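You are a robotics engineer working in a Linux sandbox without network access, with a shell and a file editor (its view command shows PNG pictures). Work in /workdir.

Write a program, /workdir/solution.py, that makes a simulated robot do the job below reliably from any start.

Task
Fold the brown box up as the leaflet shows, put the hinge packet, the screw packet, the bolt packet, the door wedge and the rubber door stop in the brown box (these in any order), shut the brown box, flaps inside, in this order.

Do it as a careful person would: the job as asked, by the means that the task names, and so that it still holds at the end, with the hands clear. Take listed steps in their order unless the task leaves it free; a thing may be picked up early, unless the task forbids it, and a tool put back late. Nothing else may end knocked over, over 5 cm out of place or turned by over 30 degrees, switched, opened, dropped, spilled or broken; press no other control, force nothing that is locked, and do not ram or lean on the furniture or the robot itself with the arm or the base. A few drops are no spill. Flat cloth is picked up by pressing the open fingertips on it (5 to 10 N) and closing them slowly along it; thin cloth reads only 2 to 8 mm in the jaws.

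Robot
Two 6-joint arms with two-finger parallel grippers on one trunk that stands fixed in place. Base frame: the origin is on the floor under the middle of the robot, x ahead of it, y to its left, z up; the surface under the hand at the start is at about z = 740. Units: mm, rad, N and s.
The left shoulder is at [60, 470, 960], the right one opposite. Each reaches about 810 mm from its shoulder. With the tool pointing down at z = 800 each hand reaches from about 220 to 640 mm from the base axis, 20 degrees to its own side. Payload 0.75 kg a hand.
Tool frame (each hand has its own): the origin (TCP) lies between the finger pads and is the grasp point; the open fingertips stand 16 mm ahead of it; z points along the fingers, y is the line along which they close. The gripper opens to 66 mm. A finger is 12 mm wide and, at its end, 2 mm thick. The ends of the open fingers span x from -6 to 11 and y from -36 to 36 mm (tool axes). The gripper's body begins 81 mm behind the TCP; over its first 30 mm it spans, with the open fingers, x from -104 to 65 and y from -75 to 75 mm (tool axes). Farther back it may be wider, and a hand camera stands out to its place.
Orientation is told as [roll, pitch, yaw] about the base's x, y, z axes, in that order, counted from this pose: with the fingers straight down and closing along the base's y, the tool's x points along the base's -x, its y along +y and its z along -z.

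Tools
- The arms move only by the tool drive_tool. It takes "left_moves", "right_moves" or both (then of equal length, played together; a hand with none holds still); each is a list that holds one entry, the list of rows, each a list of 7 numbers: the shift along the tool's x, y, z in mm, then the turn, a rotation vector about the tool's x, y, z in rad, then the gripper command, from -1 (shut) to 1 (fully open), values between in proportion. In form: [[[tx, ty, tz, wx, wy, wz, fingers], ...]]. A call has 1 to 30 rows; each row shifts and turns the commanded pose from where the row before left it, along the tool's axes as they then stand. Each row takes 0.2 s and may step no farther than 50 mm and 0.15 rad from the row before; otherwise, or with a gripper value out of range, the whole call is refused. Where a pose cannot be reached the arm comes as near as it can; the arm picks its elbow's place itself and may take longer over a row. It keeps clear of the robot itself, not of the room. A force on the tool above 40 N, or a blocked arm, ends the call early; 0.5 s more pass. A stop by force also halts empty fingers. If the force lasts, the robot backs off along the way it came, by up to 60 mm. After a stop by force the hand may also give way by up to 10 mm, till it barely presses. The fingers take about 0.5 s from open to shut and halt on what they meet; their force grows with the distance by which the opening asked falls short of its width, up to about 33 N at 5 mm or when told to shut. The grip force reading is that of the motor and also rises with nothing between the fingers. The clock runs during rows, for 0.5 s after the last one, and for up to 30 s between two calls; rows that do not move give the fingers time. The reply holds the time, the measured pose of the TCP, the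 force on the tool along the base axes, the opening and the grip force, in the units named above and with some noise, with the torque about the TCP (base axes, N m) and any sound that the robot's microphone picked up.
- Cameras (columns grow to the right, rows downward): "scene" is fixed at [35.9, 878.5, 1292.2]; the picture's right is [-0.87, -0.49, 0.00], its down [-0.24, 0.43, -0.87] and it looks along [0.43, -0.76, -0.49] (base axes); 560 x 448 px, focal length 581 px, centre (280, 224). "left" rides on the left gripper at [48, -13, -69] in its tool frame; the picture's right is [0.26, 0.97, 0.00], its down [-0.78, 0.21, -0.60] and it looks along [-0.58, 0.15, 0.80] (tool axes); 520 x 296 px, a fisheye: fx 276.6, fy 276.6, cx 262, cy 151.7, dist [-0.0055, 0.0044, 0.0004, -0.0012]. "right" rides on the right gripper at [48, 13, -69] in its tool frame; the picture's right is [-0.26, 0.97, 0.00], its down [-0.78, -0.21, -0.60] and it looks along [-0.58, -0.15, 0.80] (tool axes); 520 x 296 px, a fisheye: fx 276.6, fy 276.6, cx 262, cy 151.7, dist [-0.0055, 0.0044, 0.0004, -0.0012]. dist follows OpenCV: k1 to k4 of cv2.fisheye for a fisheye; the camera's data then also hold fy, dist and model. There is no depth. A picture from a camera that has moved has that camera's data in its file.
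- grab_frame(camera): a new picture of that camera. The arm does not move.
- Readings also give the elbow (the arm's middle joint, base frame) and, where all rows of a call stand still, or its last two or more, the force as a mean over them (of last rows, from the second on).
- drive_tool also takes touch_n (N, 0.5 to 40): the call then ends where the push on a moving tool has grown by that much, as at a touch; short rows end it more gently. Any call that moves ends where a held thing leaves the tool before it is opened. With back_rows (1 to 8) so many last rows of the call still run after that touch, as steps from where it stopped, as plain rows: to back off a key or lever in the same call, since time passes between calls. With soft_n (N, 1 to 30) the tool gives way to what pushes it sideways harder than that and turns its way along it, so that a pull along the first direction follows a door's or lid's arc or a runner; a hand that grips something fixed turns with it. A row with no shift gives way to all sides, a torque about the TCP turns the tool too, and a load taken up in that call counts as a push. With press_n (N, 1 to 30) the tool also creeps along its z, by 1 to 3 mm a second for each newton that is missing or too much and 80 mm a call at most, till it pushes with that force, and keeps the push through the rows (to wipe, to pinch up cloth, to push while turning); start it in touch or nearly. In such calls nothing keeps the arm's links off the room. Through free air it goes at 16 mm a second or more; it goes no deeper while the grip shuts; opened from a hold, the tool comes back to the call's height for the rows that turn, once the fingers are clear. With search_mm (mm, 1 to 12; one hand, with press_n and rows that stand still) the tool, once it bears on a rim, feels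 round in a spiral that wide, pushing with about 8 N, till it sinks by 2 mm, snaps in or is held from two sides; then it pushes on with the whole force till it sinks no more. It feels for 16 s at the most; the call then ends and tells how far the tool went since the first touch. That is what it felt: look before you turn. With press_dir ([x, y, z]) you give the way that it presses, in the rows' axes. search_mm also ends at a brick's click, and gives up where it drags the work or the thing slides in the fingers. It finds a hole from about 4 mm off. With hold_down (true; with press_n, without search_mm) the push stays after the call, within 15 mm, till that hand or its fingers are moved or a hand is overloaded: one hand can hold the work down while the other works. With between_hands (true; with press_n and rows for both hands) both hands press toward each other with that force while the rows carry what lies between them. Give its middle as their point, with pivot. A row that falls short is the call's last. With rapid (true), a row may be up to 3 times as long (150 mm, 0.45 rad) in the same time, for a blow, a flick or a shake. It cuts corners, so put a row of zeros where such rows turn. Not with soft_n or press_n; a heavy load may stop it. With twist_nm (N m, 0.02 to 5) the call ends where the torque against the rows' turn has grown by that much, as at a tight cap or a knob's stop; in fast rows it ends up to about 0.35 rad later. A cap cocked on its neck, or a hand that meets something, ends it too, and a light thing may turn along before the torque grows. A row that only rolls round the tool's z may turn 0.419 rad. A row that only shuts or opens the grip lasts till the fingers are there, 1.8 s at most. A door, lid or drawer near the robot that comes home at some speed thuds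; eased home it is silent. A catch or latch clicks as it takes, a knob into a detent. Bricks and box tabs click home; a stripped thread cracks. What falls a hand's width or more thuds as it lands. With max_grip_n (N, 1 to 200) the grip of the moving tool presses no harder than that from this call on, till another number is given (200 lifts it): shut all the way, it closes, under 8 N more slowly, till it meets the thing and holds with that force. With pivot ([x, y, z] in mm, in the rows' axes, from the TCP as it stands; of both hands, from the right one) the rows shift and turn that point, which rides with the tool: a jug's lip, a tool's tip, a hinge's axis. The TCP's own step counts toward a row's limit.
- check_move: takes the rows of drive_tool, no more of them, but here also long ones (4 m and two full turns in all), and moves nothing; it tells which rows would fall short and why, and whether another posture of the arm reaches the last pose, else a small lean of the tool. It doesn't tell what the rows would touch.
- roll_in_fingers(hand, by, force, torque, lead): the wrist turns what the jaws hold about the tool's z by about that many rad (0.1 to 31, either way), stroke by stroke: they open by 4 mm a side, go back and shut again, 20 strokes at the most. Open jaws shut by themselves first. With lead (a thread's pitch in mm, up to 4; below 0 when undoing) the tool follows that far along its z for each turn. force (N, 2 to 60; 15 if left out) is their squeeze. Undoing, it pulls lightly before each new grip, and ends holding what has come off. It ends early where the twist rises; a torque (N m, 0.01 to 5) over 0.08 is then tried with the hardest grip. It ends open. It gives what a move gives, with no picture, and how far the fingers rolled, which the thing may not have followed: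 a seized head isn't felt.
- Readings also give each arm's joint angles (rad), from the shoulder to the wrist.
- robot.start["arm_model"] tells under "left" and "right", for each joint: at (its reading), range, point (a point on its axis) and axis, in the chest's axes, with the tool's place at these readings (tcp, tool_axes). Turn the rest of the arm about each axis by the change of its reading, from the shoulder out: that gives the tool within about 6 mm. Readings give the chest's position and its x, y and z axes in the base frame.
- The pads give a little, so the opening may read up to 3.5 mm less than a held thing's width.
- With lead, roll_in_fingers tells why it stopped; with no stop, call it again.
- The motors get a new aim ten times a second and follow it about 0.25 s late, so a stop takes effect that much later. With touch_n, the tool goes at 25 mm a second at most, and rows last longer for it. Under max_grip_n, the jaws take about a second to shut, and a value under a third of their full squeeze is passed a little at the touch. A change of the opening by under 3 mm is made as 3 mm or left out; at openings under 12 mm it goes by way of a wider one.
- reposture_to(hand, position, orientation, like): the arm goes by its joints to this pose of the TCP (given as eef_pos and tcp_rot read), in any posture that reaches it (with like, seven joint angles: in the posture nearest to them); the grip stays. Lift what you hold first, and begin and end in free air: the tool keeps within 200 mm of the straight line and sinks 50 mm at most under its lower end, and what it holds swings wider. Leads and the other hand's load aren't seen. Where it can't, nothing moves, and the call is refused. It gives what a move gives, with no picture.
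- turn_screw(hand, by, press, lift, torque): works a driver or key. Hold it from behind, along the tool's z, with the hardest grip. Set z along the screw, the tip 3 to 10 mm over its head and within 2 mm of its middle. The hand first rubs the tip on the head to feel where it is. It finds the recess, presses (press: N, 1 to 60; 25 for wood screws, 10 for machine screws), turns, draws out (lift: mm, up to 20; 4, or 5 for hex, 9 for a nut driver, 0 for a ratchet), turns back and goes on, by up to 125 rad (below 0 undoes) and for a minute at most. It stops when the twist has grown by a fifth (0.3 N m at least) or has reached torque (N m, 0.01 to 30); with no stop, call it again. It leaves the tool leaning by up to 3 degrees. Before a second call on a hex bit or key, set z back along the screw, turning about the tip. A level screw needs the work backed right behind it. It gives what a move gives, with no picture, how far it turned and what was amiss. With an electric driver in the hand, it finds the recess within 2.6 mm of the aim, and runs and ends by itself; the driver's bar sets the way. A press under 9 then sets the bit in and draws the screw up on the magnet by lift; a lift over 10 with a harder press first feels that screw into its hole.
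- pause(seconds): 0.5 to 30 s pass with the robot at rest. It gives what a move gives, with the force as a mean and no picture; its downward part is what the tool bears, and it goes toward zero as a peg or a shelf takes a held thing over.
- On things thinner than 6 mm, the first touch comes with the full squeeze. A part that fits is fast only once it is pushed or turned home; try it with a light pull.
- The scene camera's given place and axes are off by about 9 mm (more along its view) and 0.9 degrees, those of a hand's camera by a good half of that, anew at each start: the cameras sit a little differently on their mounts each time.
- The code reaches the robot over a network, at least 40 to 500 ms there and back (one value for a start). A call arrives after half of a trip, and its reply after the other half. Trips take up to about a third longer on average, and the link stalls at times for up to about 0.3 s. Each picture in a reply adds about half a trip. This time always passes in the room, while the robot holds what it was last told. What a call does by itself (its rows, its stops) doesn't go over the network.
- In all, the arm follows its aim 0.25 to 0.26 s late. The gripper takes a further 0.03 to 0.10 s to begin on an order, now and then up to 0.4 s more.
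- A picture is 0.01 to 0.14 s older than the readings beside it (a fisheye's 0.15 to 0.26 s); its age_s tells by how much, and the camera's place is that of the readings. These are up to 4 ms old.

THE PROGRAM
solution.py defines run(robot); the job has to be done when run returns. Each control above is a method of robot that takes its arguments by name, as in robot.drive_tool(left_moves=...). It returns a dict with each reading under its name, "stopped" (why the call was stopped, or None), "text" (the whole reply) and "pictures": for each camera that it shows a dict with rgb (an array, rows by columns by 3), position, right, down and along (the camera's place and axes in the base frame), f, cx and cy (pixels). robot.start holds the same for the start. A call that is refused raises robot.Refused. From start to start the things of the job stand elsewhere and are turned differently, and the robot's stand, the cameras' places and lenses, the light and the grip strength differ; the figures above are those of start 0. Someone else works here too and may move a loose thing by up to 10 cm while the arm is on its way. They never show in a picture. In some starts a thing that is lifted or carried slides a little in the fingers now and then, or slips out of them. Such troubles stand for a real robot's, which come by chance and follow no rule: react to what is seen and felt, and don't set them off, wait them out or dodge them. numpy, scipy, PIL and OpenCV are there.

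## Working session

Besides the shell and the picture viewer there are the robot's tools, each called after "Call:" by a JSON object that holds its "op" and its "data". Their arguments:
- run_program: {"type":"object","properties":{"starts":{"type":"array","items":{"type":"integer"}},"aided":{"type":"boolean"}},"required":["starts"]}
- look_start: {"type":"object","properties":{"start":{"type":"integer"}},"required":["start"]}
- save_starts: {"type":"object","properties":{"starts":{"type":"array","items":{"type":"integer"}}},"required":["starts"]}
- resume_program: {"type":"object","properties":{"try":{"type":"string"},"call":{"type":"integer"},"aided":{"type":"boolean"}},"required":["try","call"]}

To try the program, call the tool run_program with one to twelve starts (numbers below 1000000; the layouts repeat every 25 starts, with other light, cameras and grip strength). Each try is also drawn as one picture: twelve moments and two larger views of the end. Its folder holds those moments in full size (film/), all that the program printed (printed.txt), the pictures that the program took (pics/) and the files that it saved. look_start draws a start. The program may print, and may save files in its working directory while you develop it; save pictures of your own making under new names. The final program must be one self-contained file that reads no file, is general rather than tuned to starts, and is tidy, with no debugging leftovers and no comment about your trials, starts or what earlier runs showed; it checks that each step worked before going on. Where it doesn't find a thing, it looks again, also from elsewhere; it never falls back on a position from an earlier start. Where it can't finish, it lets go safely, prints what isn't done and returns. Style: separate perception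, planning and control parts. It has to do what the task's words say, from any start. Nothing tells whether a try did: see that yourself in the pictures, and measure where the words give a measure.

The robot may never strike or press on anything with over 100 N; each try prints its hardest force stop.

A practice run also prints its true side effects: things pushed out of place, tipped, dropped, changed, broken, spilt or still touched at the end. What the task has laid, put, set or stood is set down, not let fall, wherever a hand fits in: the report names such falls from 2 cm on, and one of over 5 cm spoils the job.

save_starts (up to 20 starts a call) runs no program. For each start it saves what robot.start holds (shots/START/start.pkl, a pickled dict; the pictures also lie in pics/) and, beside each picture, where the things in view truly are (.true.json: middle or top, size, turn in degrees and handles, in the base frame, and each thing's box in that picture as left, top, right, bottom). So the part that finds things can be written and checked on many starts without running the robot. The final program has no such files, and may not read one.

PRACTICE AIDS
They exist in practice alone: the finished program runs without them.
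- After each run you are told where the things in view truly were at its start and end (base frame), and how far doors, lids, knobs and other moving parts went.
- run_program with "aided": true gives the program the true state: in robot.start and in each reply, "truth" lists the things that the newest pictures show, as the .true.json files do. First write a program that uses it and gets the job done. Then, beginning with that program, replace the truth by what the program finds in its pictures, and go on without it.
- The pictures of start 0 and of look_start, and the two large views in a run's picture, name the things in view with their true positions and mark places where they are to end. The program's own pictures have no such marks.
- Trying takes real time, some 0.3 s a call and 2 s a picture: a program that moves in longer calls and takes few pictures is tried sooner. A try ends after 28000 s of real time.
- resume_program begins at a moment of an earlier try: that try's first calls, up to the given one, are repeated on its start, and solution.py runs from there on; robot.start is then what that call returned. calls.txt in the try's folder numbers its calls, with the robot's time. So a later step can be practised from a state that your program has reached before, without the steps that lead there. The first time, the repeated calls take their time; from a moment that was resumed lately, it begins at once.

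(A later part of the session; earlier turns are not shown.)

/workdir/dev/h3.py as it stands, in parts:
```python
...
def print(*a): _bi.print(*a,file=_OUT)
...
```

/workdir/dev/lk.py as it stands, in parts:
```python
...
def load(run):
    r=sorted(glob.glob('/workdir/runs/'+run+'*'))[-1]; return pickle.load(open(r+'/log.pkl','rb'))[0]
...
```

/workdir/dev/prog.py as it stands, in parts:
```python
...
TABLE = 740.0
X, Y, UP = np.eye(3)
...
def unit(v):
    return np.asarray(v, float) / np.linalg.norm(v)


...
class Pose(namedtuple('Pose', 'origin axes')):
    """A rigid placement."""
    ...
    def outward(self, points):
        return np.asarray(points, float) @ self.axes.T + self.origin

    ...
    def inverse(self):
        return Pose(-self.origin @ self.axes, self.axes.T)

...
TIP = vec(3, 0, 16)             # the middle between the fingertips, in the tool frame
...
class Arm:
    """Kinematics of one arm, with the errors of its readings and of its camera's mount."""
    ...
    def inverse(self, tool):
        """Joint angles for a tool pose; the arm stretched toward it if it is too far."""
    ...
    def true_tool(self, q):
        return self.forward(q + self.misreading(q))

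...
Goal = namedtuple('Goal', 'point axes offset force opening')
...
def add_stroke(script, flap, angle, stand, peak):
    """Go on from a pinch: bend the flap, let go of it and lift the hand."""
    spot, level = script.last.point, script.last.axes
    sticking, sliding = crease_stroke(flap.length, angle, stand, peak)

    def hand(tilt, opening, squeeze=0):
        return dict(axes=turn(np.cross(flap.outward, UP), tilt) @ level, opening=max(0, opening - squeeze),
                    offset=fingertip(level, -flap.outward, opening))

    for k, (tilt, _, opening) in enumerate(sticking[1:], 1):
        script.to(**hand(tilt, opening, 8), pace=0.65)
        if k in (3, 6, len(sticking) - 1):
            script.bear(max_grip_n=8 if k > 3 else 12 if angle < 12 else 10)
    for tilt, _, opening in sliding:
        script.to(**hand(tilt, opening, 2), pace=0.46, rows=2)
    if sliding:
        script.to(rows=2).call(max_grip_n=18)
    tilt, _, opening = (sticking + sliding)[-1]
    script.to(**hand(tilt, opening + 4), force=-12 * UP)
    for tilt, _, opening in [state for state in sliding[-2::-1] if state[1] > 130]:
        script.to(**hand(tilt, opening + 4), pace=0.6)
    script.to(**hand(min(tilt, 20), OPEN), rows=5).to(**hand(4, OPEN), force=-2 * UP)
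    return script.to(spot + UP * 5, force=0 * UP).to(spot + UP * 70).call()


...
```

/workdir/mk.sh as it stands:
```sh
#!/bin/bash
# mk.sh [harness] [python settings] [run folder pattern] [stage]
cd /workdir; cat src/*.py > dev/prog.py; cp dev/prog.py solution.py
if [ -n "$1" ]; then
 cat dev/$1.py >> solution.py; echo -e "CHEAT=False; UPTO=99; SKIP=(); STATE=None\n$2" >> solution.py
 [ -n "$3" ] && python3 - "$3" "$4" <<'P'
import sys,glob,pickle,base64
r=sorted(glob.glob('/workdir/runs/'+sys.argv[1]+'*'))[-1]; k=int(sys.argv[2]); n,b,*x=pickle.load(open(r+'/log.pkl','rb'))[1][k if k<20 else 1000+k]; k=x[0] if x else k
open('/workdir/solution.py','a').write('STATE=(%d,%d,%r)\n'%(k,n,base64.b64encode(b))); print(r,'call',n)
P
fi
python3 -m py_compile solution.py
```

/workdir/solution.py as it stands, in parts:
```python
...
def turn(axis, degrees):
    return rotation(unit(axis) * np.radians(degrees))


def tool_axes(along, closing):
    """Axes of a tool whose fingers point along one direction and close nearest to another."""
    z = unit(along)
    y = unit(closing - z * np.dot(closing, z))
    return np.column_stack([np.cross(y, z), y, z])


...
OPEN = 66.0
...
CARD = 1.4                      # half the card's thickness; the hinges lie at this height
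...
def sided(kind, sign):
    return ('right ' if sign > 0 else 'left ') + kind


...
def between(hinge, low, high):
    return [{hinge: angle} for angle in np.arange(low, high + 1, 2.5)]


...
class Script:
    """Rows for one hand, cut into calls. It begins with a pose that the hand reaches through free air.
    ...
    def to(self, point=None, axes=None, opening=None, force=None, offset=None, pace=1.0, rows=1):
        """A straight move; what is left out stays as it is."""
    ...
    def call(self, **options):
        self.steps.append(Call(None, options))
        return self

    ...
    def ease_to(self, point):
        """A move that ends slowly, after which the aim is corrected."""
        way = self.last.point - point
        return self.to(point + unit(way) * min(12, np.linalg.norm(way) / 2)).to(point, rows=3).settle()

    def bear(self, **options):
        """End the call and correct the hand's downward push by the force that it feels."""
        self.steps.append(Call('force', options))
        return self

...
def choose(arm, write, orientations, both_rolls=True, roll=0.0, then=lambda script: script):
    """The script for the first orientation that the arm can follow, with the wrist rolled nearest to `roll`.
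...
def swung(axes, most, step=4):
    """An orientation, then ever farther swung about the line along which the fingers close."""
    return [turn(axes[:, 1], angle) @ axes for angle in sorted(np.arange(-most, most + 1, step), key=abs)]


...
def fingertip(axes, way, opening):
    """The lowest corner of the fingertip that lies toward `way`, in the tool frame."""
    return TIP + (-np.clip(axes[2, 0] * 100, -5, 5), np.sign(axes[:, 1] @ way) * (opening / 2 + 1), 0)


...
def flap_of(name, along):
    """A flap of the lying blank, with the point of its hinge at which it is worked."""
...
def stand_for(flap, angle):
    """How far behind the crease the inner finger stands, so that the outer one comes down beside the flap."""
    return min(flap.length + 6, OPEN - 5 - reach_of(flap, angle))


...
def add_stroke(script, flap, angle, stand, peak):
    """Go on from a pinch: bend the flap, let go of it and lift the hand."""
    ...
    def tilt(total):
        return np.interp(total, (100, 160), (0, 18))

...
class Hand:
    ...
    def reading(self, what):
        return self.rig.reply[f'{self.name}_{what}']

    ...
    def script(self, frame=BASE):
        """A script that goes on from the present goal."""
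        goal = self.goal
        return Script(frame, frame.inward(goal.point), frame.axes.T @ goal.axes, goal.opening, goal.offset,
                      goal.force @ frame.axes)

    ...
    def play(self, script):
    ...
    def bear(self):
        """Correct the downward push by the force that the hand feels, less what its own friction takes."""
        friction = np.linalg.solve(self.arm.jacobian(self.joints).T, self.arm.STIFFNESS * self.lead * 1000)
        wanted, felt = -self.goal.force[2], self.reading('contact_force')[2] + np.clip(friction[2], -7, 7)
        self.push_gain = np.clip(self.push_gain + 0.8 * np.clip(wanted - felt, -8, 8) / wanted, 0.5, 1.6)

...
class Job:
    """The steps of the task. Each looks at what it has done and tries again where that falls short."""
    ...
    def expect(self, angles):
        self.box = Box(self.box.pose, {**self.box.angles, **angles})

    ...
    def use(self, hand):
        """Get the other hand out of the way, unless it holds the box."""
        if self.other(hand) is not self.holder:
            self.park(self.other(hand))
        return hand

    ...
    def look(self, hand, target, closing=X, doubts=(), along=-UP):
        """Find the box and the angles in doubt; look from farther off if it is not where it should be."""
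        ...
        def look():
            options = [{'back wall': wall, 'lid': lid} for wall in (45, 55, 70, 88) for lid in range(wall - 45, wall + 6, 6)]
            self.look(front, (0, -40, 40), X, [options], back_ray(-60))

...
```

```bash
cd /workdir; for d in $(ls -d runs/* | tail -6); do echo "### $d"; grep -E "^==|FAILED|:" $d/out.txt | grep -v '^start' | cut -c1-170 | tail -16; done
```

```text
### runs/057_start13
== 0 find the box call 0 t None real 0 cpu 1
== 1 make room for folding call 39 t 108.4 real 239 cpu 48
== 2 raise the sides call 63 t 160.4 real 322 cpu 50
== 3 fold the back ears in call 199 t 465.4 real 869 cpu 71
== 4 fold the front ears in call 226 t 553.7 real 1036 cpu 78
== 5 roll the front wall call 253 t 642.2 real 1202 cpu 86
== 6 fold the wings and the flap of the lid call 306 t 779.2 real 1459 cpu 97
FAILED 454 Trouble('folding the left lid wing did not succeed')
### runs/057_start17
== 0 find the box call 0 t None real 0 cpu 1
== 1 make room for folding call 39 t 108.7 real 241 cpu 50
== 2 raise the sides call 78 t 189.4 real 373 cpu 53
   ! 122 stopped in row 21 (left hand): the held thing left the tool; the commanded pose is now the measured one None
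== 3 fold the back ears in call 185 t 428.7 real 812 cpu 72
== 4 fold the front ears in call 214 t 516.8 real 976 cpu 79
== 5 roll the front wall call 241 t 602.9 real 1139 cpu 88
   ! 300 stopped in row 5 (left hand): the held thing left the tool; the commanded pose is now the measured one None
FAILED 350 Trouble('rolling the front wall did not succeed')
### runs/057_start2
== 0 find the box call 0 t None real 0 cpu 1
== 1 make room for folding call 38 t 103.9 real 212 cpu 46
== 2 raise the sides call 77 t 180.6 real 337 cpu 49
FAILED 235 Trouble('folding the right side did not succeed')
### runs/057_start4
moving the bolt packet aside: stopped in row 5 (left hand): the held thing left the tool; the commanded pose is now the measured one
== 2 raise the sides call 111 t 288.3 real 511 cpu 54
   ! 180 stopped in row 2 (left hand): the held thing left the tool; the commanded pose is now the measured one None
   ! 190 stopped in row 2 (left hand): the held thing left the tool; the commanded pose is now the measured one None
== 3 fold the back ears in call 232 t 569.4 real 1001 cpu 71
== 4 fold the front ears in call 260 t 666.5 real 1184 cpu 80
== 5 roll the front wall call 289 t 764.9 real 1367 cpu 88
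   ! 311 stopped in row 16 (left hand): the force on the tool passed its limit at 46 N (the readings are from after the None
rolling the front wall: stopped in row 16 (left hand): the force on the tool passed its limit at 46 N (the readings are from after the stop); the commanded pose is now th
   ! 329 stopped in row 15 (left hand): the force on the tool passed its limit at 45 N (the readings are from after the None
rolling the front wall: stopped in row 15 (left hand): the force on the tool passed its limit at 45 N (the readings are from after the stop); the commanded pose is now th
   ! 345 stopped in row 14 (left hand): the force on the tool passed its limit at 48 N (the readings are from after the None
rolling the front wall: stopped in row 14 (left hand): the force on the tool passed its limit at 48 N (the readings are from after the stop); the commanded pose is now th
   ! 360 stopped in row 11 (left hand): the force on the tool passed its limit at 48 N (the readings are from after the None
rolling the front wall: stopped in row 11 (left hand): the force on the tool passed its limit at 48 N (the readings are from after the stop); the commanded pose is now th
FAILED 366 Trouble('rolling the front wall did not succeed')
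### runs/057_start7
== 0 find the box call 0 t None real 0 cpu 1
== 1 make room for folding call 38 t 112.8 real 263 cpu 52
== 2 raise the sides call 90 t 228.2 real 452 cpu 56
== 3 fold the back ears in call 190 t 474.7 real 895 cpu 73
== 4 fold the front ears in call 216 t 561.8 real 1057 cpu 81
== 5 roll the front wall call 241 t 651.0 real 1222 cpu 89
   ! 290 stopped in row 4 (left hand): the held thing left the tool; the commanded pose is now the measured one None
   ! 291 stopped in row 1 (left hand): the held thing left the tool; the commanded pose is now the measured one None
FAILED 342 Trouble('rolling the front wall did not succeed')
### runs/057_start9
== 0 find the box call 0 t None real 0 cpu 1
== 1 make room for folding call 38 t 108.4 real 224 cpu 49
== 2 raise the sides call 61 t 168.0 real 315 cpu 51
   ! 139 stopped in row 12 (left hand): the held thing left the tool; the commanded pose is now the measured one None
== 3 fold the back ears in call 167 t 411.8 real 738 cpu 65
== 4 fold the front ears in call 196 t 501.0 real 892 cpu 72
== 5 roll the front wall call 222 t 588.2 real 1055 cpu 81
   ! 265 stopped in row 19 (left hand): the held thing left the tool; the commanded pose is now the measured one None
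== 6 fold the wings and the flap of the lid call 284 t 736.4 real 1323 cpu 94
   ! 304 stopped in row 9 (right hand): the force on the tool passed its limit at 40 N (the readings are from after the None
folding the right lid wing: stopped in row 9 (right hand): the force on the tool passed its limit at 40 N (the readings are from after the stop); the commanded pose is no
== 7 raise the back wall and the lid call 420 t 1071.1 real 1841 cpu 114
== 8 put the fittings in the box call 499 t 1212.5 real 2137 cpu 124
FAILED 519 AttributeError("'NoneType' object has no attribute 'rgb'")
    f=_ff(view,name,floor); T={t['name']:t for t in _S['truth']}.get(name)
```

```bash
cd /workdir; for s in 13 17 9 4; do echo "### $s"; sed -n '/^== 5/,/^== 6/p' runs/057_start$s/out.txt | cut -c1-150; done; echo; sed -n '/^== 2/,$p' runs/057_start2/out.txt | cut -c1-120;  sed -n '/^== 6/,$p' runs/057_start13/out.txt | cut -c1-120
```

```text
### 13
== 5 roll the front wall call 253 t 642.2 real 1202 cpu 86
264 l 393,72,-180 d[-0. -8.] -1 s0.98/90 *fw -1/0 *wt 9/9 *iw 2/-1
273 l 393,72,-180 d[-0. -9.] -1 s0.99/94 *fw -1/-0 *wt 9/13 *iw 3/-1
282 l 395,71,-180 d[-1. -8.] -1 s1.00/94 *fw -0/0 *wt 9/17 *iw 2/-1
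288 l 396,73,-180 d[-1. -8.] -1 s0.86/168 
302 l 394,74,-178 d[-1. -6.] -1 s0.96/181 *fw 90/90 *wt 88/77 *iw 93/102
   ! 304 None click, click
306 l 394,74,-178 d[-0. -6.] -1 s0.97/182 *fw 90/89 *wt 89/87 *iw 93/92
== 6 fold the wings and the flap of the lid call 306 t 779.2 real 1459 cpu 97
### 17
== 5 roll the front wall call 241 t 602.9 real 1139 cpu 88
251 l 393,71,-179 d[ 5. -3.] 0 s1.00/96 *fw -1/0 *wt 10/11 *iw 2/0
260 l 394,65,-179 d[ 5. -2.] -1 s1.00/105 *fw -0/-0 *wt 7/14 *iw 2/1
269 l 395,65,-179 d[ 5. -3.] -1 s1.00/101 *fw 0/-0 *wt 10/18 *iw 3/3
275 l 395,65,-179 d[ 6. -1.] -1 s0.82/150 
289 l 392,67,-178 d[6. 0.] -0 s0.99/191 *fw 51/51 *wt 53/52 *iw 61/62
295 l 395,70,-178 d[ 5. -1.] -0 s0.75/113 
   ! 300 stopped in row 5 (left hand): the held thing left the tool; the commanded pose is now the measured one None
310 l 388,74,-178 d[ 6. -1.] -1 s0.99/191 *fw 51/51 *wt 43/39 *iw 60/62
316 l 390,76,-179 d[ 5. -1.] -0 s0.72/119 
330 l 379,81,-178 d[ 5. -0.] -0 s0.99/190 *fw 51/51 *wt 44/39 *iw 59/62
337 l 381,84,-178 d[5. 0.] -0 s0.77/120 
350 l 377,91,-177 d[ 6. -1.] -1 s0.99/192 *fw 51/51 *wt 42/39 *iw 60/62
FAILED 350 Trouble('rolling the front wall did not succeed')

### 9
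== 5 roll the front wall call 222 t 588.2 real 1055 cpu 81
235 l 394,65,180 d[-4. -2.] -1 s1.00/95 *fw -0/0 *wt 6/10 *iw 3/-2
244 l 395,65,180 d[-5. -3.] -1 s1.00/97 *fw 0/0 *wt 9/16 *iw 2/-0
253 l 396,65,180 d[-5. -3.] -1 s1.00/97 *fw 0/0 *wt 10/20 *iw 3/0 fle 87/84
259 l 397,65,180 d[-5. -0.] -1 s0.84/156 fle 87/84
   ! 265 stopped in row 19 (left hand): the held thing left the tool; the commanded pose is now the measured one None
275 l 391,64,-180 d[-4.  1.] -0 s0.92/156 *fw 90/90 *wt 86/70 *iw 93/109
280 l 391,65,-180 d[-5.  1.] -0 s0.93/165 *fw 90/90 *wt 87/70 *iw 93/108
284 l 391,66,-180 d[-5. -0.] -0 s0.94/176 *fw 90/90 *wt 87/70 *iw 93/108
The front wall stands, but its tabs have not been heard to click home.
== 6 fold the wings and the flap of the lid call 284 t 736.4 real 1323 cpu 94
### 4
== 5 roll the front wall call 289 t 764.9 real 1367 cpu 88
300 l 397,64,180 d[-2.  2.] 0 s0.81/77 *fw -0/0 *wt 14/11 *iw 1/0
306 l 397,66,180 d[-1.  3.] 0 s0.74/146 
   ! 311 stopped in row 16 (left hand): the force on the tool passed its limit at 46 N (the readings are from after the None
rolling the front wall: stopped in row 16 (left hand): the force on the tool passed its limit at 46 N (the readings are from after the stop); the comm
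317 l 401,62,179 d[-1.  4.] 0 s0.99/200 *fw 49/47 *wt 36/44 *iw 14/4
324 l 403,65,179 d[-1.  3.] 0 s0.73/131 
   ! 329 stopped in row 15 (left hand): the force on the tool passed its limit at 45 N (the readings are from after the None
rolling the front wall: stopped in row 15 (left hand): the force on the tool passed its limit at 45 N (the readings are from after the stop); the comm
335 l 404,61,179 d[-0.  4.] 0 s0.98/197 *fw 50/49 *wt 40/54 *iw 24/4
341 l 407,65,179 d[-1.  3.] 0 s0.72/124 
   ! 345 stopped in row 14 (left hand): the force on the tool passed its limit at 48 N (the readings are from after the None
rolling the front wall: stopped in row 14 (left hand): the force on the tool passed its limit at 48 N (the readings are from after the stop); the comm
351 l 406,63,179 d[-1.  4.] 0 s0.99/197 *fw 50/50 *wt 41/58 *iw 26/4
356 l 408,67,179 d[-1.  3.] 0 s0.73/122 
   ! 360 stopped in row 11 (left hand): the force on the tool passed its limit at 48 N (the readings are from after the None
rolling the front wall: stopped in row 11 (left hand): the force on the tool passed its limit at 48 N (the readings are from after the stop); the comm
366 l 408,64,179 d[-0.  4.] 0 s0.99/196 *fw 51/50 *wt 42/59 *iw 26/4
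FAILED 366 Trouble('rolling the front wall did not succeed')


== 2 raise the sides call 77 t 180.6 real 337 cpu 49
86 r 423,-145,33 d[ 3. -1.] -0 s1.00/113 *ls 8/9
95 r 423,-146,34 d[ 3. -0.] -1 s1.00/92 *ls 25/25
104 r 424,-145,33 d[ 3. -1.] -0 s0.99/91 *ls 36/37
114 r 429,-144,33 d[ 1. -0.] -0 s0.99/87 *ls 70/70
119 r 389,-61,0 d[3. 0.] -0 s0.77/108 
130 r 388,-61,-1 d[4. 0.] -0 s0.79/118 *rs 3/0
139 r 389,-62,-0 d[4. 1.] -1 s0.79/116 *rs 3/0
150 r 389,-61,-1 d[4. 0.] 0 s0.98/146 *rs 3/0
160 r 389,-62,-1 d[4. 1.] 0 s0.78/116 *rs 3/0
169 r 388,-62,-1 d[4. 1.] -1 s0.78/115 *rs 3/0
178 r 390,-61,-1 d[4. 0.] 0 s0.77/113 *rs 3/0
187 r 392,-61,-1 d[ 4. -0.] 0 s0.77/113 *rs 2/0
198 r 391,-61,-1 d[5. 0.] 0 s0.98/144 *rs 3/0
207 r 392,-62,-1 d[4. 1.] 0 s0.97/143 *rs 3/0
217 r 392,-62,-1 d[4. 1.] 0 s0.82/122 *rs 3/0
226 r 393,-62,-1 d[4. 1.] 0 s0.80/117 *rs 3/0
235 r 394,-62,-1 d[4. 1.] 0 s0.78/115 *rs 3/0
FAILED 235 Trouble('folding the right side did not succeed')

== 6 fold the wings and the flap of the lid call 306 t 779.2 real 1459 cpu 97
314 r 399,-27,180 d[-4. -5.] -2 s0.98/110 
324 r 399,-26,179 d[-4. -6.] -1 s1.00/79 *rlw 30/26
335 r 401,-26,179 d[-5. -5.] -1 s0.98/169 *rlw 76/76
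343 r 400,-27,179 d[-5. -4.] -1 s0.94/164 *rlw 97/98
354 r 398,-26,179 d[-4. -5.] -1 s0.97/110 *llw 2/0
364 r 398,-25,179 d[-3. -6.] -1 s0.97/108 *llw 2/0
373 r 398,-26,179 d[-3. -5.] -1 s0.97/109 *llw 2/0
382 r 397,-26,179 d[-3. -5.] -1 s0.97/106 *llw 2/0
391 r 398,-27,179 d[-3. -5.] -1 s0.98/108 *llw 2/0
400 r 398,-27,179 d[-4. -5.] -1 s0.98/108 *llw 2/0
409 r 398,-27,179 d[-3. -6.] -1 s0.97/109 *llw 2/0
418 r 398,-28,179 d[-3. -5.] -1 s0.97/107 *llw 2/0
427 r 397,-28,179 d[-2. -5.] -1 s0.97/107 *llw 2/0
436 r 399,-28,179 d[-3. -5.] -1 s0.97/107 *llw 1/0
445 r 398,-28,179 d[-3. -5.] -1 s0.97/107 *llw 2/0
454 r 400,-28,179 d[-3. -5.] -1 s0.98/109 *llw 2/0
FAILED 454 Trouble('folding the left lid wing did not succeed')
```

```bash
cd /workdir/dev; cat lg.py; python3 lg.py 057_start2 78 95 r; python3 lg.py 057_start2 130 150 r; python3 lg.py 057_start13 314 324 r;  python3 lg.py 057_start13 354 373 r
```

```text
# lg.py run a b [hands]: fingertips in the box frame for calls a..b
from dbg import *
np.set_printoptions(precision=1,suppress=True,linewidth=200)
r=sorted(glob.glob('/workdir/runs/'+sys.argv[1]+'*'))[-1]; L,S=pickle.load(open(r+'/log.pkl','rb'))
a,b=int(sys.argv[2]),int(sys.argv[3]); hs=sys.argv[4] if len(sys.argv)>4 else 'lr'
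st=pickle.loads(S[max(S)][1]); arms={}
for h in ('left','right'): arms[h]=Arm(h); arms[h].errors=st['hands'][h][0]
box=None
for k in sorted(S):
    if S[k][0]<=a and pickle.loads(S[k][1])['box']: box=Pose(*pickle.loads(S[k][1])['box'][0])
for k,n,d in L:
    if k=='l': box=Pose(*d['fit'][0])
    if a<=n<=b and k=='l': print(n,'look',box.origin,round(box.yaw),{x:round(v) for x,v in d['fit'][1].items() if any(x in o[0] for o in d['doubts'])})
    if a<=n<=b+1 and k=='s': print('      ->',d)
    if a<=n<=b and k=='d':
        out=[]
        for h in arms:
            if h[0] not in hs or ('m' in hs and h not in d['st']): continue
            A=arms[h]; R=Rotation.from_euler('xyz',d[h+'_tcp_rot']).as_matrix()*[-1,1,-1]; T=A.true_tool(A.inverse(Pose(np.array(d[h+'_eef_pos']),R))); w=d[h+'_width']
            B=Pose.on_table(*box.origin[:2],box.yaw) if box and not hs.endswith('w') else BASE
            tips=[B.inward(T.outward(TIP+Y*s*w/2)).round() for s in (1,-1)]
            out.append('%s %s %s z%s F%s w%.1f g%.0f'%(h[0],*tips,np.degrees(np.arcsin((B.axes.T@T.axes[:,2])[:2])).round(),(np.array(d[h+'_contact_force'])@B.axes).round(),w,d[h+'_finger_force']))
        print(n,*[re.sub(r' +',' ',re.sub(r'\.(?=[] ])|(?<=\[) +','',o)) for o in out],*[d[x] for x in d if x in('heard',)],(d['stopped'] or '')[:60])
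78 r [-94 -59 13] [-160 -59 10] z[3 -0] F[2 -0 2] w66.0 g0 
79 r [-96 -59 4] [-162 -60 2] z[2 -0] F[-1 0 28] w66.0 g0 
80 r [-96 -59 4] [-154 -60 2] z[2 -0] F[-5 2 25] w57.4 g12 
81 r [-97 -60 4] [-152 -60 16] z[-12 -0] F[-9 2 27] w56.4 g10 
82 r [-96 -60 5] [-140 -60 26] z[-26 -1] F[-8 0 25] w48.0 g0 
83 r [-96 -60 4] [-135 -60 31] z[-35 -1] F[-11 1 27] w47.1 g0 
84 r [-94 -59 71] [-160 -59 73] z[-2 -0] F[-0 -0 -4] w66.0 g0 
85 r [-101 -6 183] [-164 -6 164] z[17 -0] F[7 -0 -0] w66.0 g0 
86 look [ 423.4 -145.   740.5] 33 {'left side': 8}
87 r [-94 -59 18] [-160 -59 16] z[2 -0] F[1 1 3] w66.0 g0 
88 r [-96 -60 4] [-162 -60 2] z[2 -0] F[1 1 24] w66.0 g0 
89 r [-96 -60 4] [-154 -60 2] z[2 -0] F[-4 1 23] w58.0 g7 
90 r [-96 -60 4] [-151 -60 17] z[-13 -0] F[-8 0 26] w56.4 g11 
91 r [-96 -60 4] [-145 -60 29] z[-26 -0] F[-13 -0 31] w54.6 g6 
92 r [-95 -60 4] [-138 -60 35] z[-36 -0] F[-11 0 28] w52.7 g6 
93 r [-92 -61 71] [-158 -61 73] z[-2 -0] F[0 -0 -4] w66.0 g0 
94 r [-101 -6 183] [-164 -7 165] z[16 -0] F[7 1 0] w66.0 g0 
95 look [ 423.5 -145.9  739.7] 34 {'left side': 25}
130 look [388.  -61.3 739. ] -1 {'right side': 3}
131 r [94 -58 15] [160 -58 13] z[-2 0] F[1 1 2] w66.0 g0 
132 r [92 -60 3] [158 -60 1] z[-2 -0] F[-12 -9 28] w66.0 g0 
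133 r [93 -60 4] [155 -59 1] z[-2 -0] F[3 2 20] w62.3 g11 
134 r [93 -60 4] [147 -59 15] z[11 -0] F[2 2 18] w55.2 g0 
135 r [93 -59 5] [140 -60 27] z[26 -0] F[-1 2 17] w51.5 g0 
136 r [94 -59 5] [134 -59 34] z[36 -0] F[-1 -1 14] w49.3 g0 
137 r [96 -60 72] [161 -60 74] z[2 0] F[1 1 -3] w65.1 g0 
138 r [84 -131 172] [148 -130 160] z[-11 5] F[6 4 -1] w65.1 g0 
139 look [388.9 -61.5 739.6] 0 {'right side': 3}
140 r [94 -60 11] [159 -60 8] z[-2 -0] F[1 0 3] w65.1 g0 
141 r [93 -61 10] [158 -61 7] z[-2 -0] F[12 9 -3] w65.1 g0 
142 r [93 -61 12] [158 -61 10] z[-2 -0] F[-1 0 -3] w65.1 g0 
143 r [97 -58 4] [162 -58 2] z[-2 0] F[-5 -3 22] w65.1 g0 
144 r [97 -58 4] [155 -58 2] z[-2 0] F[8 7 14] w58.3 g10 
145 r [96 -59 4] [144 -59 14] z[12 0] F[3 4 16] w49.0 g0 
146 r [96 -58 5] [139 -59 26] z[26 -0] F[5 6 14] w48.0 g0 
147 r [96 -58 5] [135 -59 33] z[35 0] F[3 4 17] w47.7 g0 
148 r [97 -60 73] [163 -60 76] z[2 0] F[-0 -1 -4] w66.0 g0 
149 r [82 -131 179] [147 -131 167] z[-11 5] F[10 4 -1] w66.0 g0 
150 look [389.5 -61.2 739.6] -1 {'right side': 3}
314 look [398.8 -26.7 739.8] 180 {}
315 r [143 230 11] [77 231 14] z[-3 -1] F[-1 -0 3] w65.9 g0 
316 r [146 230 9] [80 230 12] z[-2 -0] F[-1 -1 2] w65.9 g0 
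317 r [146 231 2] [80 231 5] z[-3 -0] F[-0 3 34] w65.9 g0 
318 r [141 230 2] [81 230 5] z[-3 -0] F[6 7 31] w60.2 g12 
319 r [138 231 17] [81 231 5] z[12 -0] F[7 6 28] w58.6 g12 
320 r [131 231 29] [81 231 5] z[26 0] F[7 7 27] w55.4 g6 
321 r [123 231 35] [81 231 5] z[35 0] F[6 6 27] w52.1 g7 
322 r [147 230 71] [81 230 69] z[2 -0] F[-0 -0 -3] w65.9 g0 
323 r [96 174 182] [159 175 163] z[-17 -0] F[-1 -0 -2] w65.9 g0 
324 look [399.  -26.3 739.6] 179 {'right lid wing': 30}
354 look [397.5 -25.5 738.4] 179 {'left lid wing': 2}
355 r [-84 242 13] [-149 242 11] z[2 -0] F[-2 0 2] w65.9 g0 
356 r [-80 241 9] [-145 241 6] z[2 0] F[3 2 1] w65.9 g0 
357 r [-82 240 3] [-148 240 1] z[2 -0] F[0 1 30] w65.9 g0 
358 r [-82 240 3] [-142 240 2] z[2 -0] F[0 1 21] w59.9 g8 
359 r [-83 240 4] [-133 240 14] z[-12 -0] F[-1 -1 17] w51.0 g0 
360 r [-84 239 5] [-126 239 26] z[-26 -0] F[-0 -1 15] w47.0 g0 
361 r [-84 238 6] [-122 239 33] z[-35 -1] F[-1 0 15] w46.2 g0 
362 r [-81 239 69] [-147 239 72] z[-2 -0] F[1 -0 -3] w65.9 g0 
363 r [-95 296 181] [-158 296 162] z[16 -0] F[12 2 -2] w65.9 g0 
364 look [398.  -25.1 739. ] 179 {'left lid wing': 2}
365 r [-83 240 13] [-148 240 11] z[2 -0] F[-1 0 2] w65.9 g0 
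366 r [-82 240 3] [-148 240 1] z[2 -0] F[4 2 28] w65.9 g0 
367 r [-82 240 3] [-142 240 1] z[2 -0] F[-2 1 21] w59.9 g10 
368 r [-83 240 4] [-133 240 15] z[-12 -0] F[-2 -0 17] w50.8 g0 
369 r [-84 239 5] [-125 240 26] z[-26 -0] F[-1 -2 13] w46.4 g0 
370 r [-83 238 6] [-121 240 32] z[-35 -1] F[-4 -1 14] w45.6 g0 
371 r [-80 239 70] [-145 239 71] z[-2 -0] F[0 -0 -3] w65.9 g0 
372 r [-94 294 181] [-157 294 162] z[17 0] F[11 2 -2] w65.9 g0 
373 look [398.1 -25.7 739. ] 179 {'left lid wing': 2}
```

```bash
cd /workdir/dev; cat dbg.py | head -20; cat > st1.py <<'E'
from dbg import *
np.set_printoptions(precision=1,suppress=True,linewidth=200)
for r in sorted(glob.glob('/workdir/runs/05[67]*')):
    try: L,S=pickle.load(open(r+'/log.pkl','rb'))
    except Exception as e: continue
    box=None;D=[e for e in L]
    for i,(k,n,d) in enumerate(D):
        if k=='l': box=Pose(*d['fit'][0])
        if k=='d' and d['opt'].get('max_grip_n')==12 and D[i-1][0]=='d' and D[i-1][2]['opt'].get('max_grip_n')==200 and D[i+1][0]=='d':
            h=list(d['st'])[0]; A=Arm(h); A.errors=d['st'][h][4]; g=Goal(*d['st'][h][0]); out=-g.axes[:,1]*np.sign(g.offset[1]); out=unit(out*(1,1,0)); ax=np.cross(out,UP)
            s=''
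            for e in (D[i-1][2],d,D[i+1][2]):
                R=Rotation.from_euler('xyz',e[h+'_tcp_rot']).as_matrix()*[-1,1,-1]; T=A.true_tool(A.inverse(Pose(np.array(e[h+'_eef_pos']),R))); w=e[h+'_width']
                zi,zo=[T.outward(TIP+Y*sg*np.sign(g.offset[1])*w/2)[2]-TABLE for sg in (1,-1)]
                F=np.array(e[h+'_contact_force']); M=np.array(e[h+'_moment'])
                s+=' | z%.1f %.1f Fo%3.0f Fz%2.0f M%5.2f w%.1f g%2.0f'%(zi,zo,F@out,F[2],M@ax,w,e[h+'_finger_force'])
            res=[x for x in D[i:] if x[0]=='l'][0][2]; T={t['name'][10:]:t.get('now') for t in res['truth']}; nm=list(res['doubts'][0][0])[-1] if res['doubts'] else ''
            if 'wall' in nm: continue
            print(r[-11:].replace('start',''),n,h[0],'far ' if out[0]>.5 else 'near' if out[0]<-.5 else 'end ',nm[-4:],'%3.0f'%(T.get(nm) or 0),s)
E
python3 st1.py | awk '{c[$1 $4 $5]++; if (c[$1 $4 $5]<=3) print}'
```

```text
from prog import *
import prog,pickle,glob,sys,time
sys.path.insert(0,'/workdir'); from mont import mont
np.set_printoptions(precision=2,suppress=True,linewidth=200)
def draw(view,box,txt='',sc=1.):
    im=view.lens['rgb'][:,:,::-1].copy(); im=cv2.resize(im,None,fx=sc,fy=sc,interpolation=cv2.INTER_CUBIC)
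    if box is not None:
        e=Edges(view,box)
        if len(e.chosen):
            at,n=e.in_picture(box); s=e.support(box)
            for p,k,v in zip(at,e.kind,s): cv2.circle(im,tuple(np.round(((p+.5)*sc-.5)*16).astype(int)),16,[(0,255,0),(255,255,0),(255,0,0)][k] if v>.5 else (0,0,255),-1,cv2.LINE_AA,4)
    cv2.putText(im,txt,(5,int(285*sc)),0,.5,(0,255,255),1,cv2.LINE_AA); return im
def show(ims,cols=3): cv2.imwrite('/workdir/v/a.png',mont(ims,cols))
def truebox(things):
    A=[];B=[];ang={}
    for t in things:
        n=t['name'].replace('brown box ','')
        if t['name']=='brown box': A.append((0,0));B.append(t['centre'][:2]); yaw=t['yaw']
        if n in PANELS and 'now' in t: ang[n]=t['now']
    for t in things:Traceback (most recent call last):
  File "/workdir/dev/st1.py", line 17, in <module>
    res=[x for x in D[i:] if x[0]=='l'][0][2]; T={t['name'][10:]:t.get('now') for t in res['truth']}; nm=list(res['doubts'][0][0])[-1] if res['doubts'] else ''
                                                                                                              ~~~~~~~~~~~~~^^^
KeyError: 0
```

```bash
cd /workdir/dev; sed -i "s/nm=list(res\['doubts'\]\[0\]\[0\])\[-1\] if/nm=list(res['doubts'] if isinstance(res['doubts'],dict) else res['doubts'][0][0])[-1] if/" st1.py; python3 st1.py | grep -v near | awk '{c[$1 $4 $5]++; if (c[$1 $4 $5]<=2) print}' | cut -c3-; python3 st1.py | grep near | head -8 | cut -c3-
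```

```text
6_12 140 l far  side   6  | z3.2 0.5 Fo-17 Fz33 M 0.61 w64.4 g 0 | z3.5 1.2 Fo  7 Fz12 M-0.56 w63.5 g11 | z4.0 16.5 Fo -0 Fz15 M-0.89 w62.3 g11
6_12 150 l far  side  25  | z3.3 1.1 Fo  5 Fz28 M-1.28 w65.5 g 2 | z3.6 1.6 Fo  3 Fz15 M-0.61 w61.0 g11 | z4.0 16.4 Fo  5 Fz15 M-0.76 w59.6 g10
6_12 357 r far  wing   0  | z5.6 3.7 Fo -3 Fz32 M-1.24 w66.0 g 0 | z5.7 3.7 Fo  2 Fz15 M-0.70 w60.0 g10 | z6.0 17.1 Fo  2 Fz12 M-0.48 w52.7 g 0
6_12 366 r far  wing  12  | z5.7 3.2 Fo-12 Fz34 M 0.28 w64.6 g 0 | z5.8 3.5 Fo  2 Fz14 M-0.49 w61.2 g11 | z6.2 18.8 Fo  4 Fz13 M-0.68 w59.6 g10
6_12 412 r end  flap  27  | z6.0 3.3 Fo  0 Fz31 M 0.00 w65.8 g 0 | z6.0 3.6 Fo  4 Fz23 M-0.73 w61.0 g11 | z6.2 18.5 Fo  5 Fz25 M-0.87 w59.3 g10
6_24 104 l far  side   6  | z4.9 2.6 Fo -4 Fz34 M-0.40 w65.0 g 0 | z5.0 3.0 Fo -0 Fz13 M-0.36 w61.3 g10 | z5.3 17.7 Fo  2 Fz15 M-0.80 w60.3 g11
6_24 114 l far  side  22  | z5.2 2.9 Fo-11 Fz28 M-0.89 w65.4 g 3 | z4.9 3.1 Fo  6 Fz14 M-0.57 w59.8 g10 | z5.4 16.8 Fo  5 Fz12 M-0.57 w54.9 g 6
56_4 148 l far  side   0  | z3.1 0.5 Fo-12 Fz28 M 0.03 w64.8 g 0 | z3.1 0.8 Fo  4 Fz16 M-0.71 w60.8 g 5 | z3.0 13.9 Fo  0 Fz17 M-0.62 w52.9 g 0
56_4 159 l far  side   4  | z3.5 1.4 Fo -7 Fz21 M-0.65 w65.6 g 2 | z3.3 1.3 Fo -2 Fz20 M-0.66 w59.4 g 9 | z3.7 16.2 Fo  6 Fz15 M-0.55 w58.3 g10
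56_6 114 l far  side   4  | z3.3 0.9 Fo  4 Fz28 M-1.02 w65.9 g 1 | z3.1 1.2 Fo  6 Fz13 M-0.58 w60.8 g 9 | z3.5 16.4 Fo  7 Fz12 M-0.67 w59.8 g10
56_6 125 l far  side  22  | z3.3 1.2 Fo -2 Fz24 M-0.79 w65.6 g 2 | z3.3 1.2 Fo  4 Fz15 M-0.46 w58.2 g10 | z3.8 16.1 Fo  8 Fz12 M-0.49 w57.0 g10
56_9 97 l far  side  21  | z3.2 0.4 Fo -2 Fz32 M 0.09 w64.6 g 0 | z3.3 0.9 Fo -1 Fz12 M-0.42 w62.7 g10 | z3.5 16.3 Fo  5 Fz13 M-0.69 w61.8 g10
7_13 109 l far  side   0  | z-0.0 -1.8 Fo  6 Fz21 M-0.98 w65.9 g 1 | z0.2 -1.5 Fo  2 Fz15 M-0.44 w57.5 g12 | z0.8 11.4 Fo  7 Fz15 M-0.44 w50.5 g 0
7_13 118 l far  side   0  | z-0.2 -2.7 Fo  2 Fz28 M-1.29 w65.9 g 0 | z0.2 -1.8 Fo  4 Fz18 M-0.82 w62.9 g12 | z0.8 11.9 Fo  1 Fz18 M-0.57 w54.3 g 0
7_13 348 r far  wing   0  | z3.6 1.8 Fo -2 Fz24 M-0.95 w65.9 g 0 | z3.4 1.7 Fo  2 Fz16 M-0.65 w58.9 g13 | z4.0 14.5 Fo  3 Fz15 M-0.43 w50.2 g 0
7_13 358 r far  wing   0  | z3.3 1.2 Fo -0 Fz30 M-1.18 w65.9 g 0 | z3.4 1.5 Fo -0 Fz21 M-0.83 w59.9 g 8 | z3.8 14.2 Fo  1 Fz17 M-0.54 w51.0 g 0
7_17 82 l far  side   5  | z1.9 -0.7 Fo -4 Fz23 M-0.78 w65.9 g 0 | z1.9 -0.4 Fo  3 Fz18 M-0.65 w59.1 g10 | z2.7 14.8 Fo  6 Fz16 M-0.60 w58.3 g 9
7_17 91 l far  side  22  | z1.5 -1.0 Fo -1 Fz29 M-1.24 w65.9 g 2 | z2.0 -0.2 Fo -2 Fz19 M-0.64 w62.1 g10 | z2.4 15.2 Fo  1 Fz18 M-0.59 w60.8 g10
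57_2 124 r far  side   0  | z3.6 1.9 Fo -6 Fz24 M-0.66 w66.0 g 1 | z3.9 2.4 Fo  5 Fz17 M-0.45 w56.4 g10 | z4.3 14.3 Fo  5 Fz15 M-0.41 w47.7 g 0
57_2 133 r far  side   0  | z3.4 0.7 Fo-12 Fz28 M-0.64 w66.0 g 0 | z3.6 1.4 Fo  3 Fz20 M-0.86 w62.3 g11 | z4.2 15.2 Fo  2 Fz18 M-0.71 w55.2 g 0
57_4 149 l far  side   0  | z3.5 1.2 Fo -2 Fz29 M-0.52 w65.6 g 0 | z3.7 1.8 Fo  4 Fz19 M-0.63 w60.8 g10 | z3.6 14.4 Fo  4 Fz15 M-0.48 w52.1 g 0
57_4 158 l far  side   5  | z3.7 1.2 Fo-12 Fz28 M 0.30 w64.5 g 0 | z3.9 1.8 Fo  5 Fz18 M-0.68 w60.5 g 8 | z3.7 16.4 Fo  5 Fz14 M-0.42 w59.4 g10
57_7 93 l far  side   4  | z3.1 0.6 Fo  1 Fz26 M-0.77 w66.0 g 0 | z3.3 1.1 Fo  5 Fz16 M-0.61 w60.3 g10 | z3.4 15.5 Fo  7 Fz16 M-0.66 w59.4 g10
57_7 102 l far  side  20  | z3.0 1.3 Fo  4 Fz26 M-1.07 w64.7 g 0 | z3.4 1.6 Fo  1 Fz16 M-0.49 w59.4 g10 | z3.5 16.2 Fo  7 Fz15 M-0.68 w58.3 g11
57_9 108 l far  side   2  | z2.6 0.8 Fo  7 Fz24 M-1.03 w65.9 g 1 | z2.6 0.8 Fo -0 Fz17 M-0.35 w58.9 g10 | z3.1 15.6 Fo  8 Fz14 M-0.55 w57.9 g10
57_9 117 l far  side  23  | z2.7 0.4 Fo -6 Fz26 M-0.85 w65.9 g 0 | z2.6 0.7 Fo  6 Fz17 M-0.81 w63.0 g 9 | z3.1 16.1 Fo  6 Fz15 M-0.74 w61.8 g10
57_9 361 r far  wing   3  | z4.4 2.2 Fo -2 Fz29 M-0.84 w65.9 g 0 | z4.7 3.0 Fo -3 Fz19 M-0.54 w62.4 g10 | z5.1 16.3 Fo -2 Fz18 M-0.43 w55.0 g 0
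57_9 371 r far  wing  26  | z4.4 2.1 Fo -1 Fz32 M-1.00 w64.6 g 1 | z4.7 2.7 Fo -4 Fz21 M-0.58 w60.5 g10 | z5.1 17.5 Fo  3 Fz14 M-0.69 w58.9 g10
57_9 398 r end  flap  26  | z5.2 2.2 Fo  1 Fz32 M 0.97 w65.9 g 0 | z5.2 2.5 Fo  8 Fz32 M 0.01 w63.4 g10 | z5.1 16.8 Fo  6 Fz23 M-0.89 w58.9 g 9
6_12 108 l near side  20  | z4.1 1.3 Fo  2 Fz28 M-0.84 w66.0 g 0 | z4.1 1.5 Fo  3 Fz21 M-0.66 w58.4 g10 | z4.3 16.3 Fo  5 Fz23 M-0.77 w57.3 g11
6_12 328 r near wing  27  | z5.6 2.6 Fo  3 Fz33 M-0.99 w65.3 g 0 | z5.6 3.2 Fo  6 Fz26 M-0.85 w61.0 g10 | z5.9 18.2 Fo  6 Fz25 M-0.92 w59.3 g12
6_24 72 l near side  21  | z4.8 1.7 Fo -1 Fz30 M-0.21 w65.9 g 0 | z4.7 2.0 Fo  3 Fz21 M-0.58 w63.1 g11 | z5.0 17.0 Fo  4 Fz18 M-0.81 w62.0 g10
56_4 107 l near side  15  | z1.9 -0.6 Fo -0 Fz24 M-0.90 w65.9 g 0 | z1.8 -0.2 Fo  1 Fz19 M-0.60 w58.6 g 9 | z1.9 13.6 Fo  3 Fz21 M-0.88 w57.5 g 9
56_6 68 l near side   1  | z4.0 1.6 Fo  3 Fz31 M-0.85 w65.9 g 0 | z4.0 1.6 Fo  3 Fz21 M-0.68 w60.8 g 9 | z4.5 15.1 Fo  3 Fz19 M-0.53 w51.5 g 0
56_6 79 l near side  20  | z3.6 1.0 Fo -0 Fz25 M-0.62 w65.3 g 1 | z3.8 1.9 Fo  2 Fz20 M-0.69 w60.5 g 9 | z3.9 16.1 Fo  0 Fz21 M-0.80 w59.5 g10
56_9 65 l near side  19  | z3.3 0.9 Fo  1 Fz30 M-1.02 w65.9 g 0 | z3.3 1.2 Fo  2 Fz20 M-0.65 w57.0 g 9 | z3.4 15.3 Fo  5 Fz23 M-0.82 w55.7 g10
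7_13 66 l near side   2  | z5.0 3.2 Fo -1 Fz29 M-0.25 w65.9 g 0 | z5.0 3.2 Fo  2 Fz28 M-0.81 w59.4 g12 | z4.7 16.7 Fo  4 Fz27 M-1.06 w58.3 g12
```

```bash
cd /workdir; cat > dev/x1.py <<'E'
UPTO=1
def pinchx(arm,frame,flap,mode,dip,lat,grip):
    angle=0; stand=stand_for(flap,0); tilt=lambda t,a: turn(np.cross(flap.outward,UP),t)@a; out=flap.outward
    spot,width=flap.hinge-out*(stand+1)+UP*2*CARD, stand+flap.length
    def write(axes):
        if mode=='a':
            axes=tilt(dip,axes)
            s=Script(frame,spot+UP*30,axes,offset=fingertip(axes,-out,OPEN)); s.ease_to(spot+UP*9)
            s.to(spot+UP*6,pace=.3).to(spot,force=-2*UP,pace=.15).to(force=-21*UP).to().call()
            s.to(opening=width-14,offset=fingertip(axes,-out,width),force=-21*UP-out*lat)
            return s.bear(max_grip_n=grip)
        edge=flap.hinge+out*flap.length; a=tilt(-5,axes)
        s=Script(frame,edge+out*7+UP*30,a,offset=fingertip(a,out,OPEN)); s.ease_to(edge+out*7+UP*7)
        s.to(edge+out*7,force=-2*UP,pace=.15).to(force=-8*UP).to(edge-out*3,force=-8*UP-out*5,pace=.1).to().call()
        a=tilt(-.8,axes)
        s.to(force=-14*UP-out*2,offset=fingertip(a,out,OPEN*.5),point=edge-out*(3+16)+UP*1.4).to(edge-out*(3+OPEN-5)+UP*2.8,a,opening=OPEN-12,offset=fingertip(a,-out,OPEN-6),force=-21*UP-out*lat,rows=8).to(opening=OPEN-20)
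        return s.bear(max_grip_n=grip)
    return choose(arm,write,swung(tool_axes(-UP,flap.outward),40),then=lambda s:add_stroke(s,flap,0,stand,100))
def exp(job):
    for hand,name,along in ((job.back,sided('lid wing',-job.near),34),(job.front,sided('side',-job.near),-60)):
        flap=flap_of(name,along); print(name)
        for rep in range(2):
          job.look(hand,flap.hinge,flap.outward)
          res=[]
          for mode,dip,lat in (('a',-2.2,0),('a',-3.2,0),('a',-4.2,0),('c',0,0),('a',-2.2,6),('c',0,6)):
            try: s=pinchx(hand.arm,job.box.pose,flap,mode,dip,lat,(8,12)[rep])
            except OutOfReach: print('no'); break
            job.use(hand).play(s); w0=hand.reading('width'); g0=hand.reading('finger_force')
            s=hand.script(job.box.pose); lv=s.last.axes; o=fingertip(lv,-flap.outward,w0); spot=s.last.point+lv@(o-s.last.offset)
            s.to(spot,offset=o); st=w0+.5-flap.length; T=10.5*40/(40+st)*1.5
            s.to(axes=turn(np.cross(flap.outward,UP),T)@lv,opening=w0-9,rows=3).to(rows=2).call(max_grip_n=(8,12)[rep]); hand.play(s)
            w1=hand.reading('width'); res.append('%s%.1f/%d: %.0f %.1f%s'%(mode,dip,lat,w0,w0-w1,'X' if w0-w1>4 else ''))
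            hand.play(hand.script(job.box.pose).to(axes=lv,opening=w0-3,rows=2).to(opening=OPEN,force=-5*UP,rows=2).to(spot+UP*30,force=0*UP).call(max_grip_n=8))
            if mode=='c': job.look(hand,flap.hinge,flap.outward,[between(name,0,20)]); job.expect({name:0})
          print('R',(8,12)[rep],' | '.join(res))
        job.look(hand,flap.hinge,flap.outward)
        try: s=pinchx(hand.arm,job.box.pose,flap,'c',0,0,12)
        except OutOfReach: continue
        hand.play(s); w0=hand.reading('width'); s=hand.script(job.box.pose); lv=s.last.axes; o=fingertip(lv,-flap.outward,w0); s.to(s.last.point+lv@(o-s.last.offset),offset=o)
        hand.play(add_stroke(s,flap,0,w0+.5-flap.length,160)); print('R full',w0); job.look(hand,flap.hinge,flap.outward,[between(name,0,40)])
_steps=Job.steps
Job.steps=lambda job:[_steps(job)[0],('exp',lambda:exp(job))]; UPTO=2
E
./mk.sh h3 "CHEAT=True"; cat dev/x1.py >> solution.py; python3 -m py_compile solution.py
```

```text
(no output)
```

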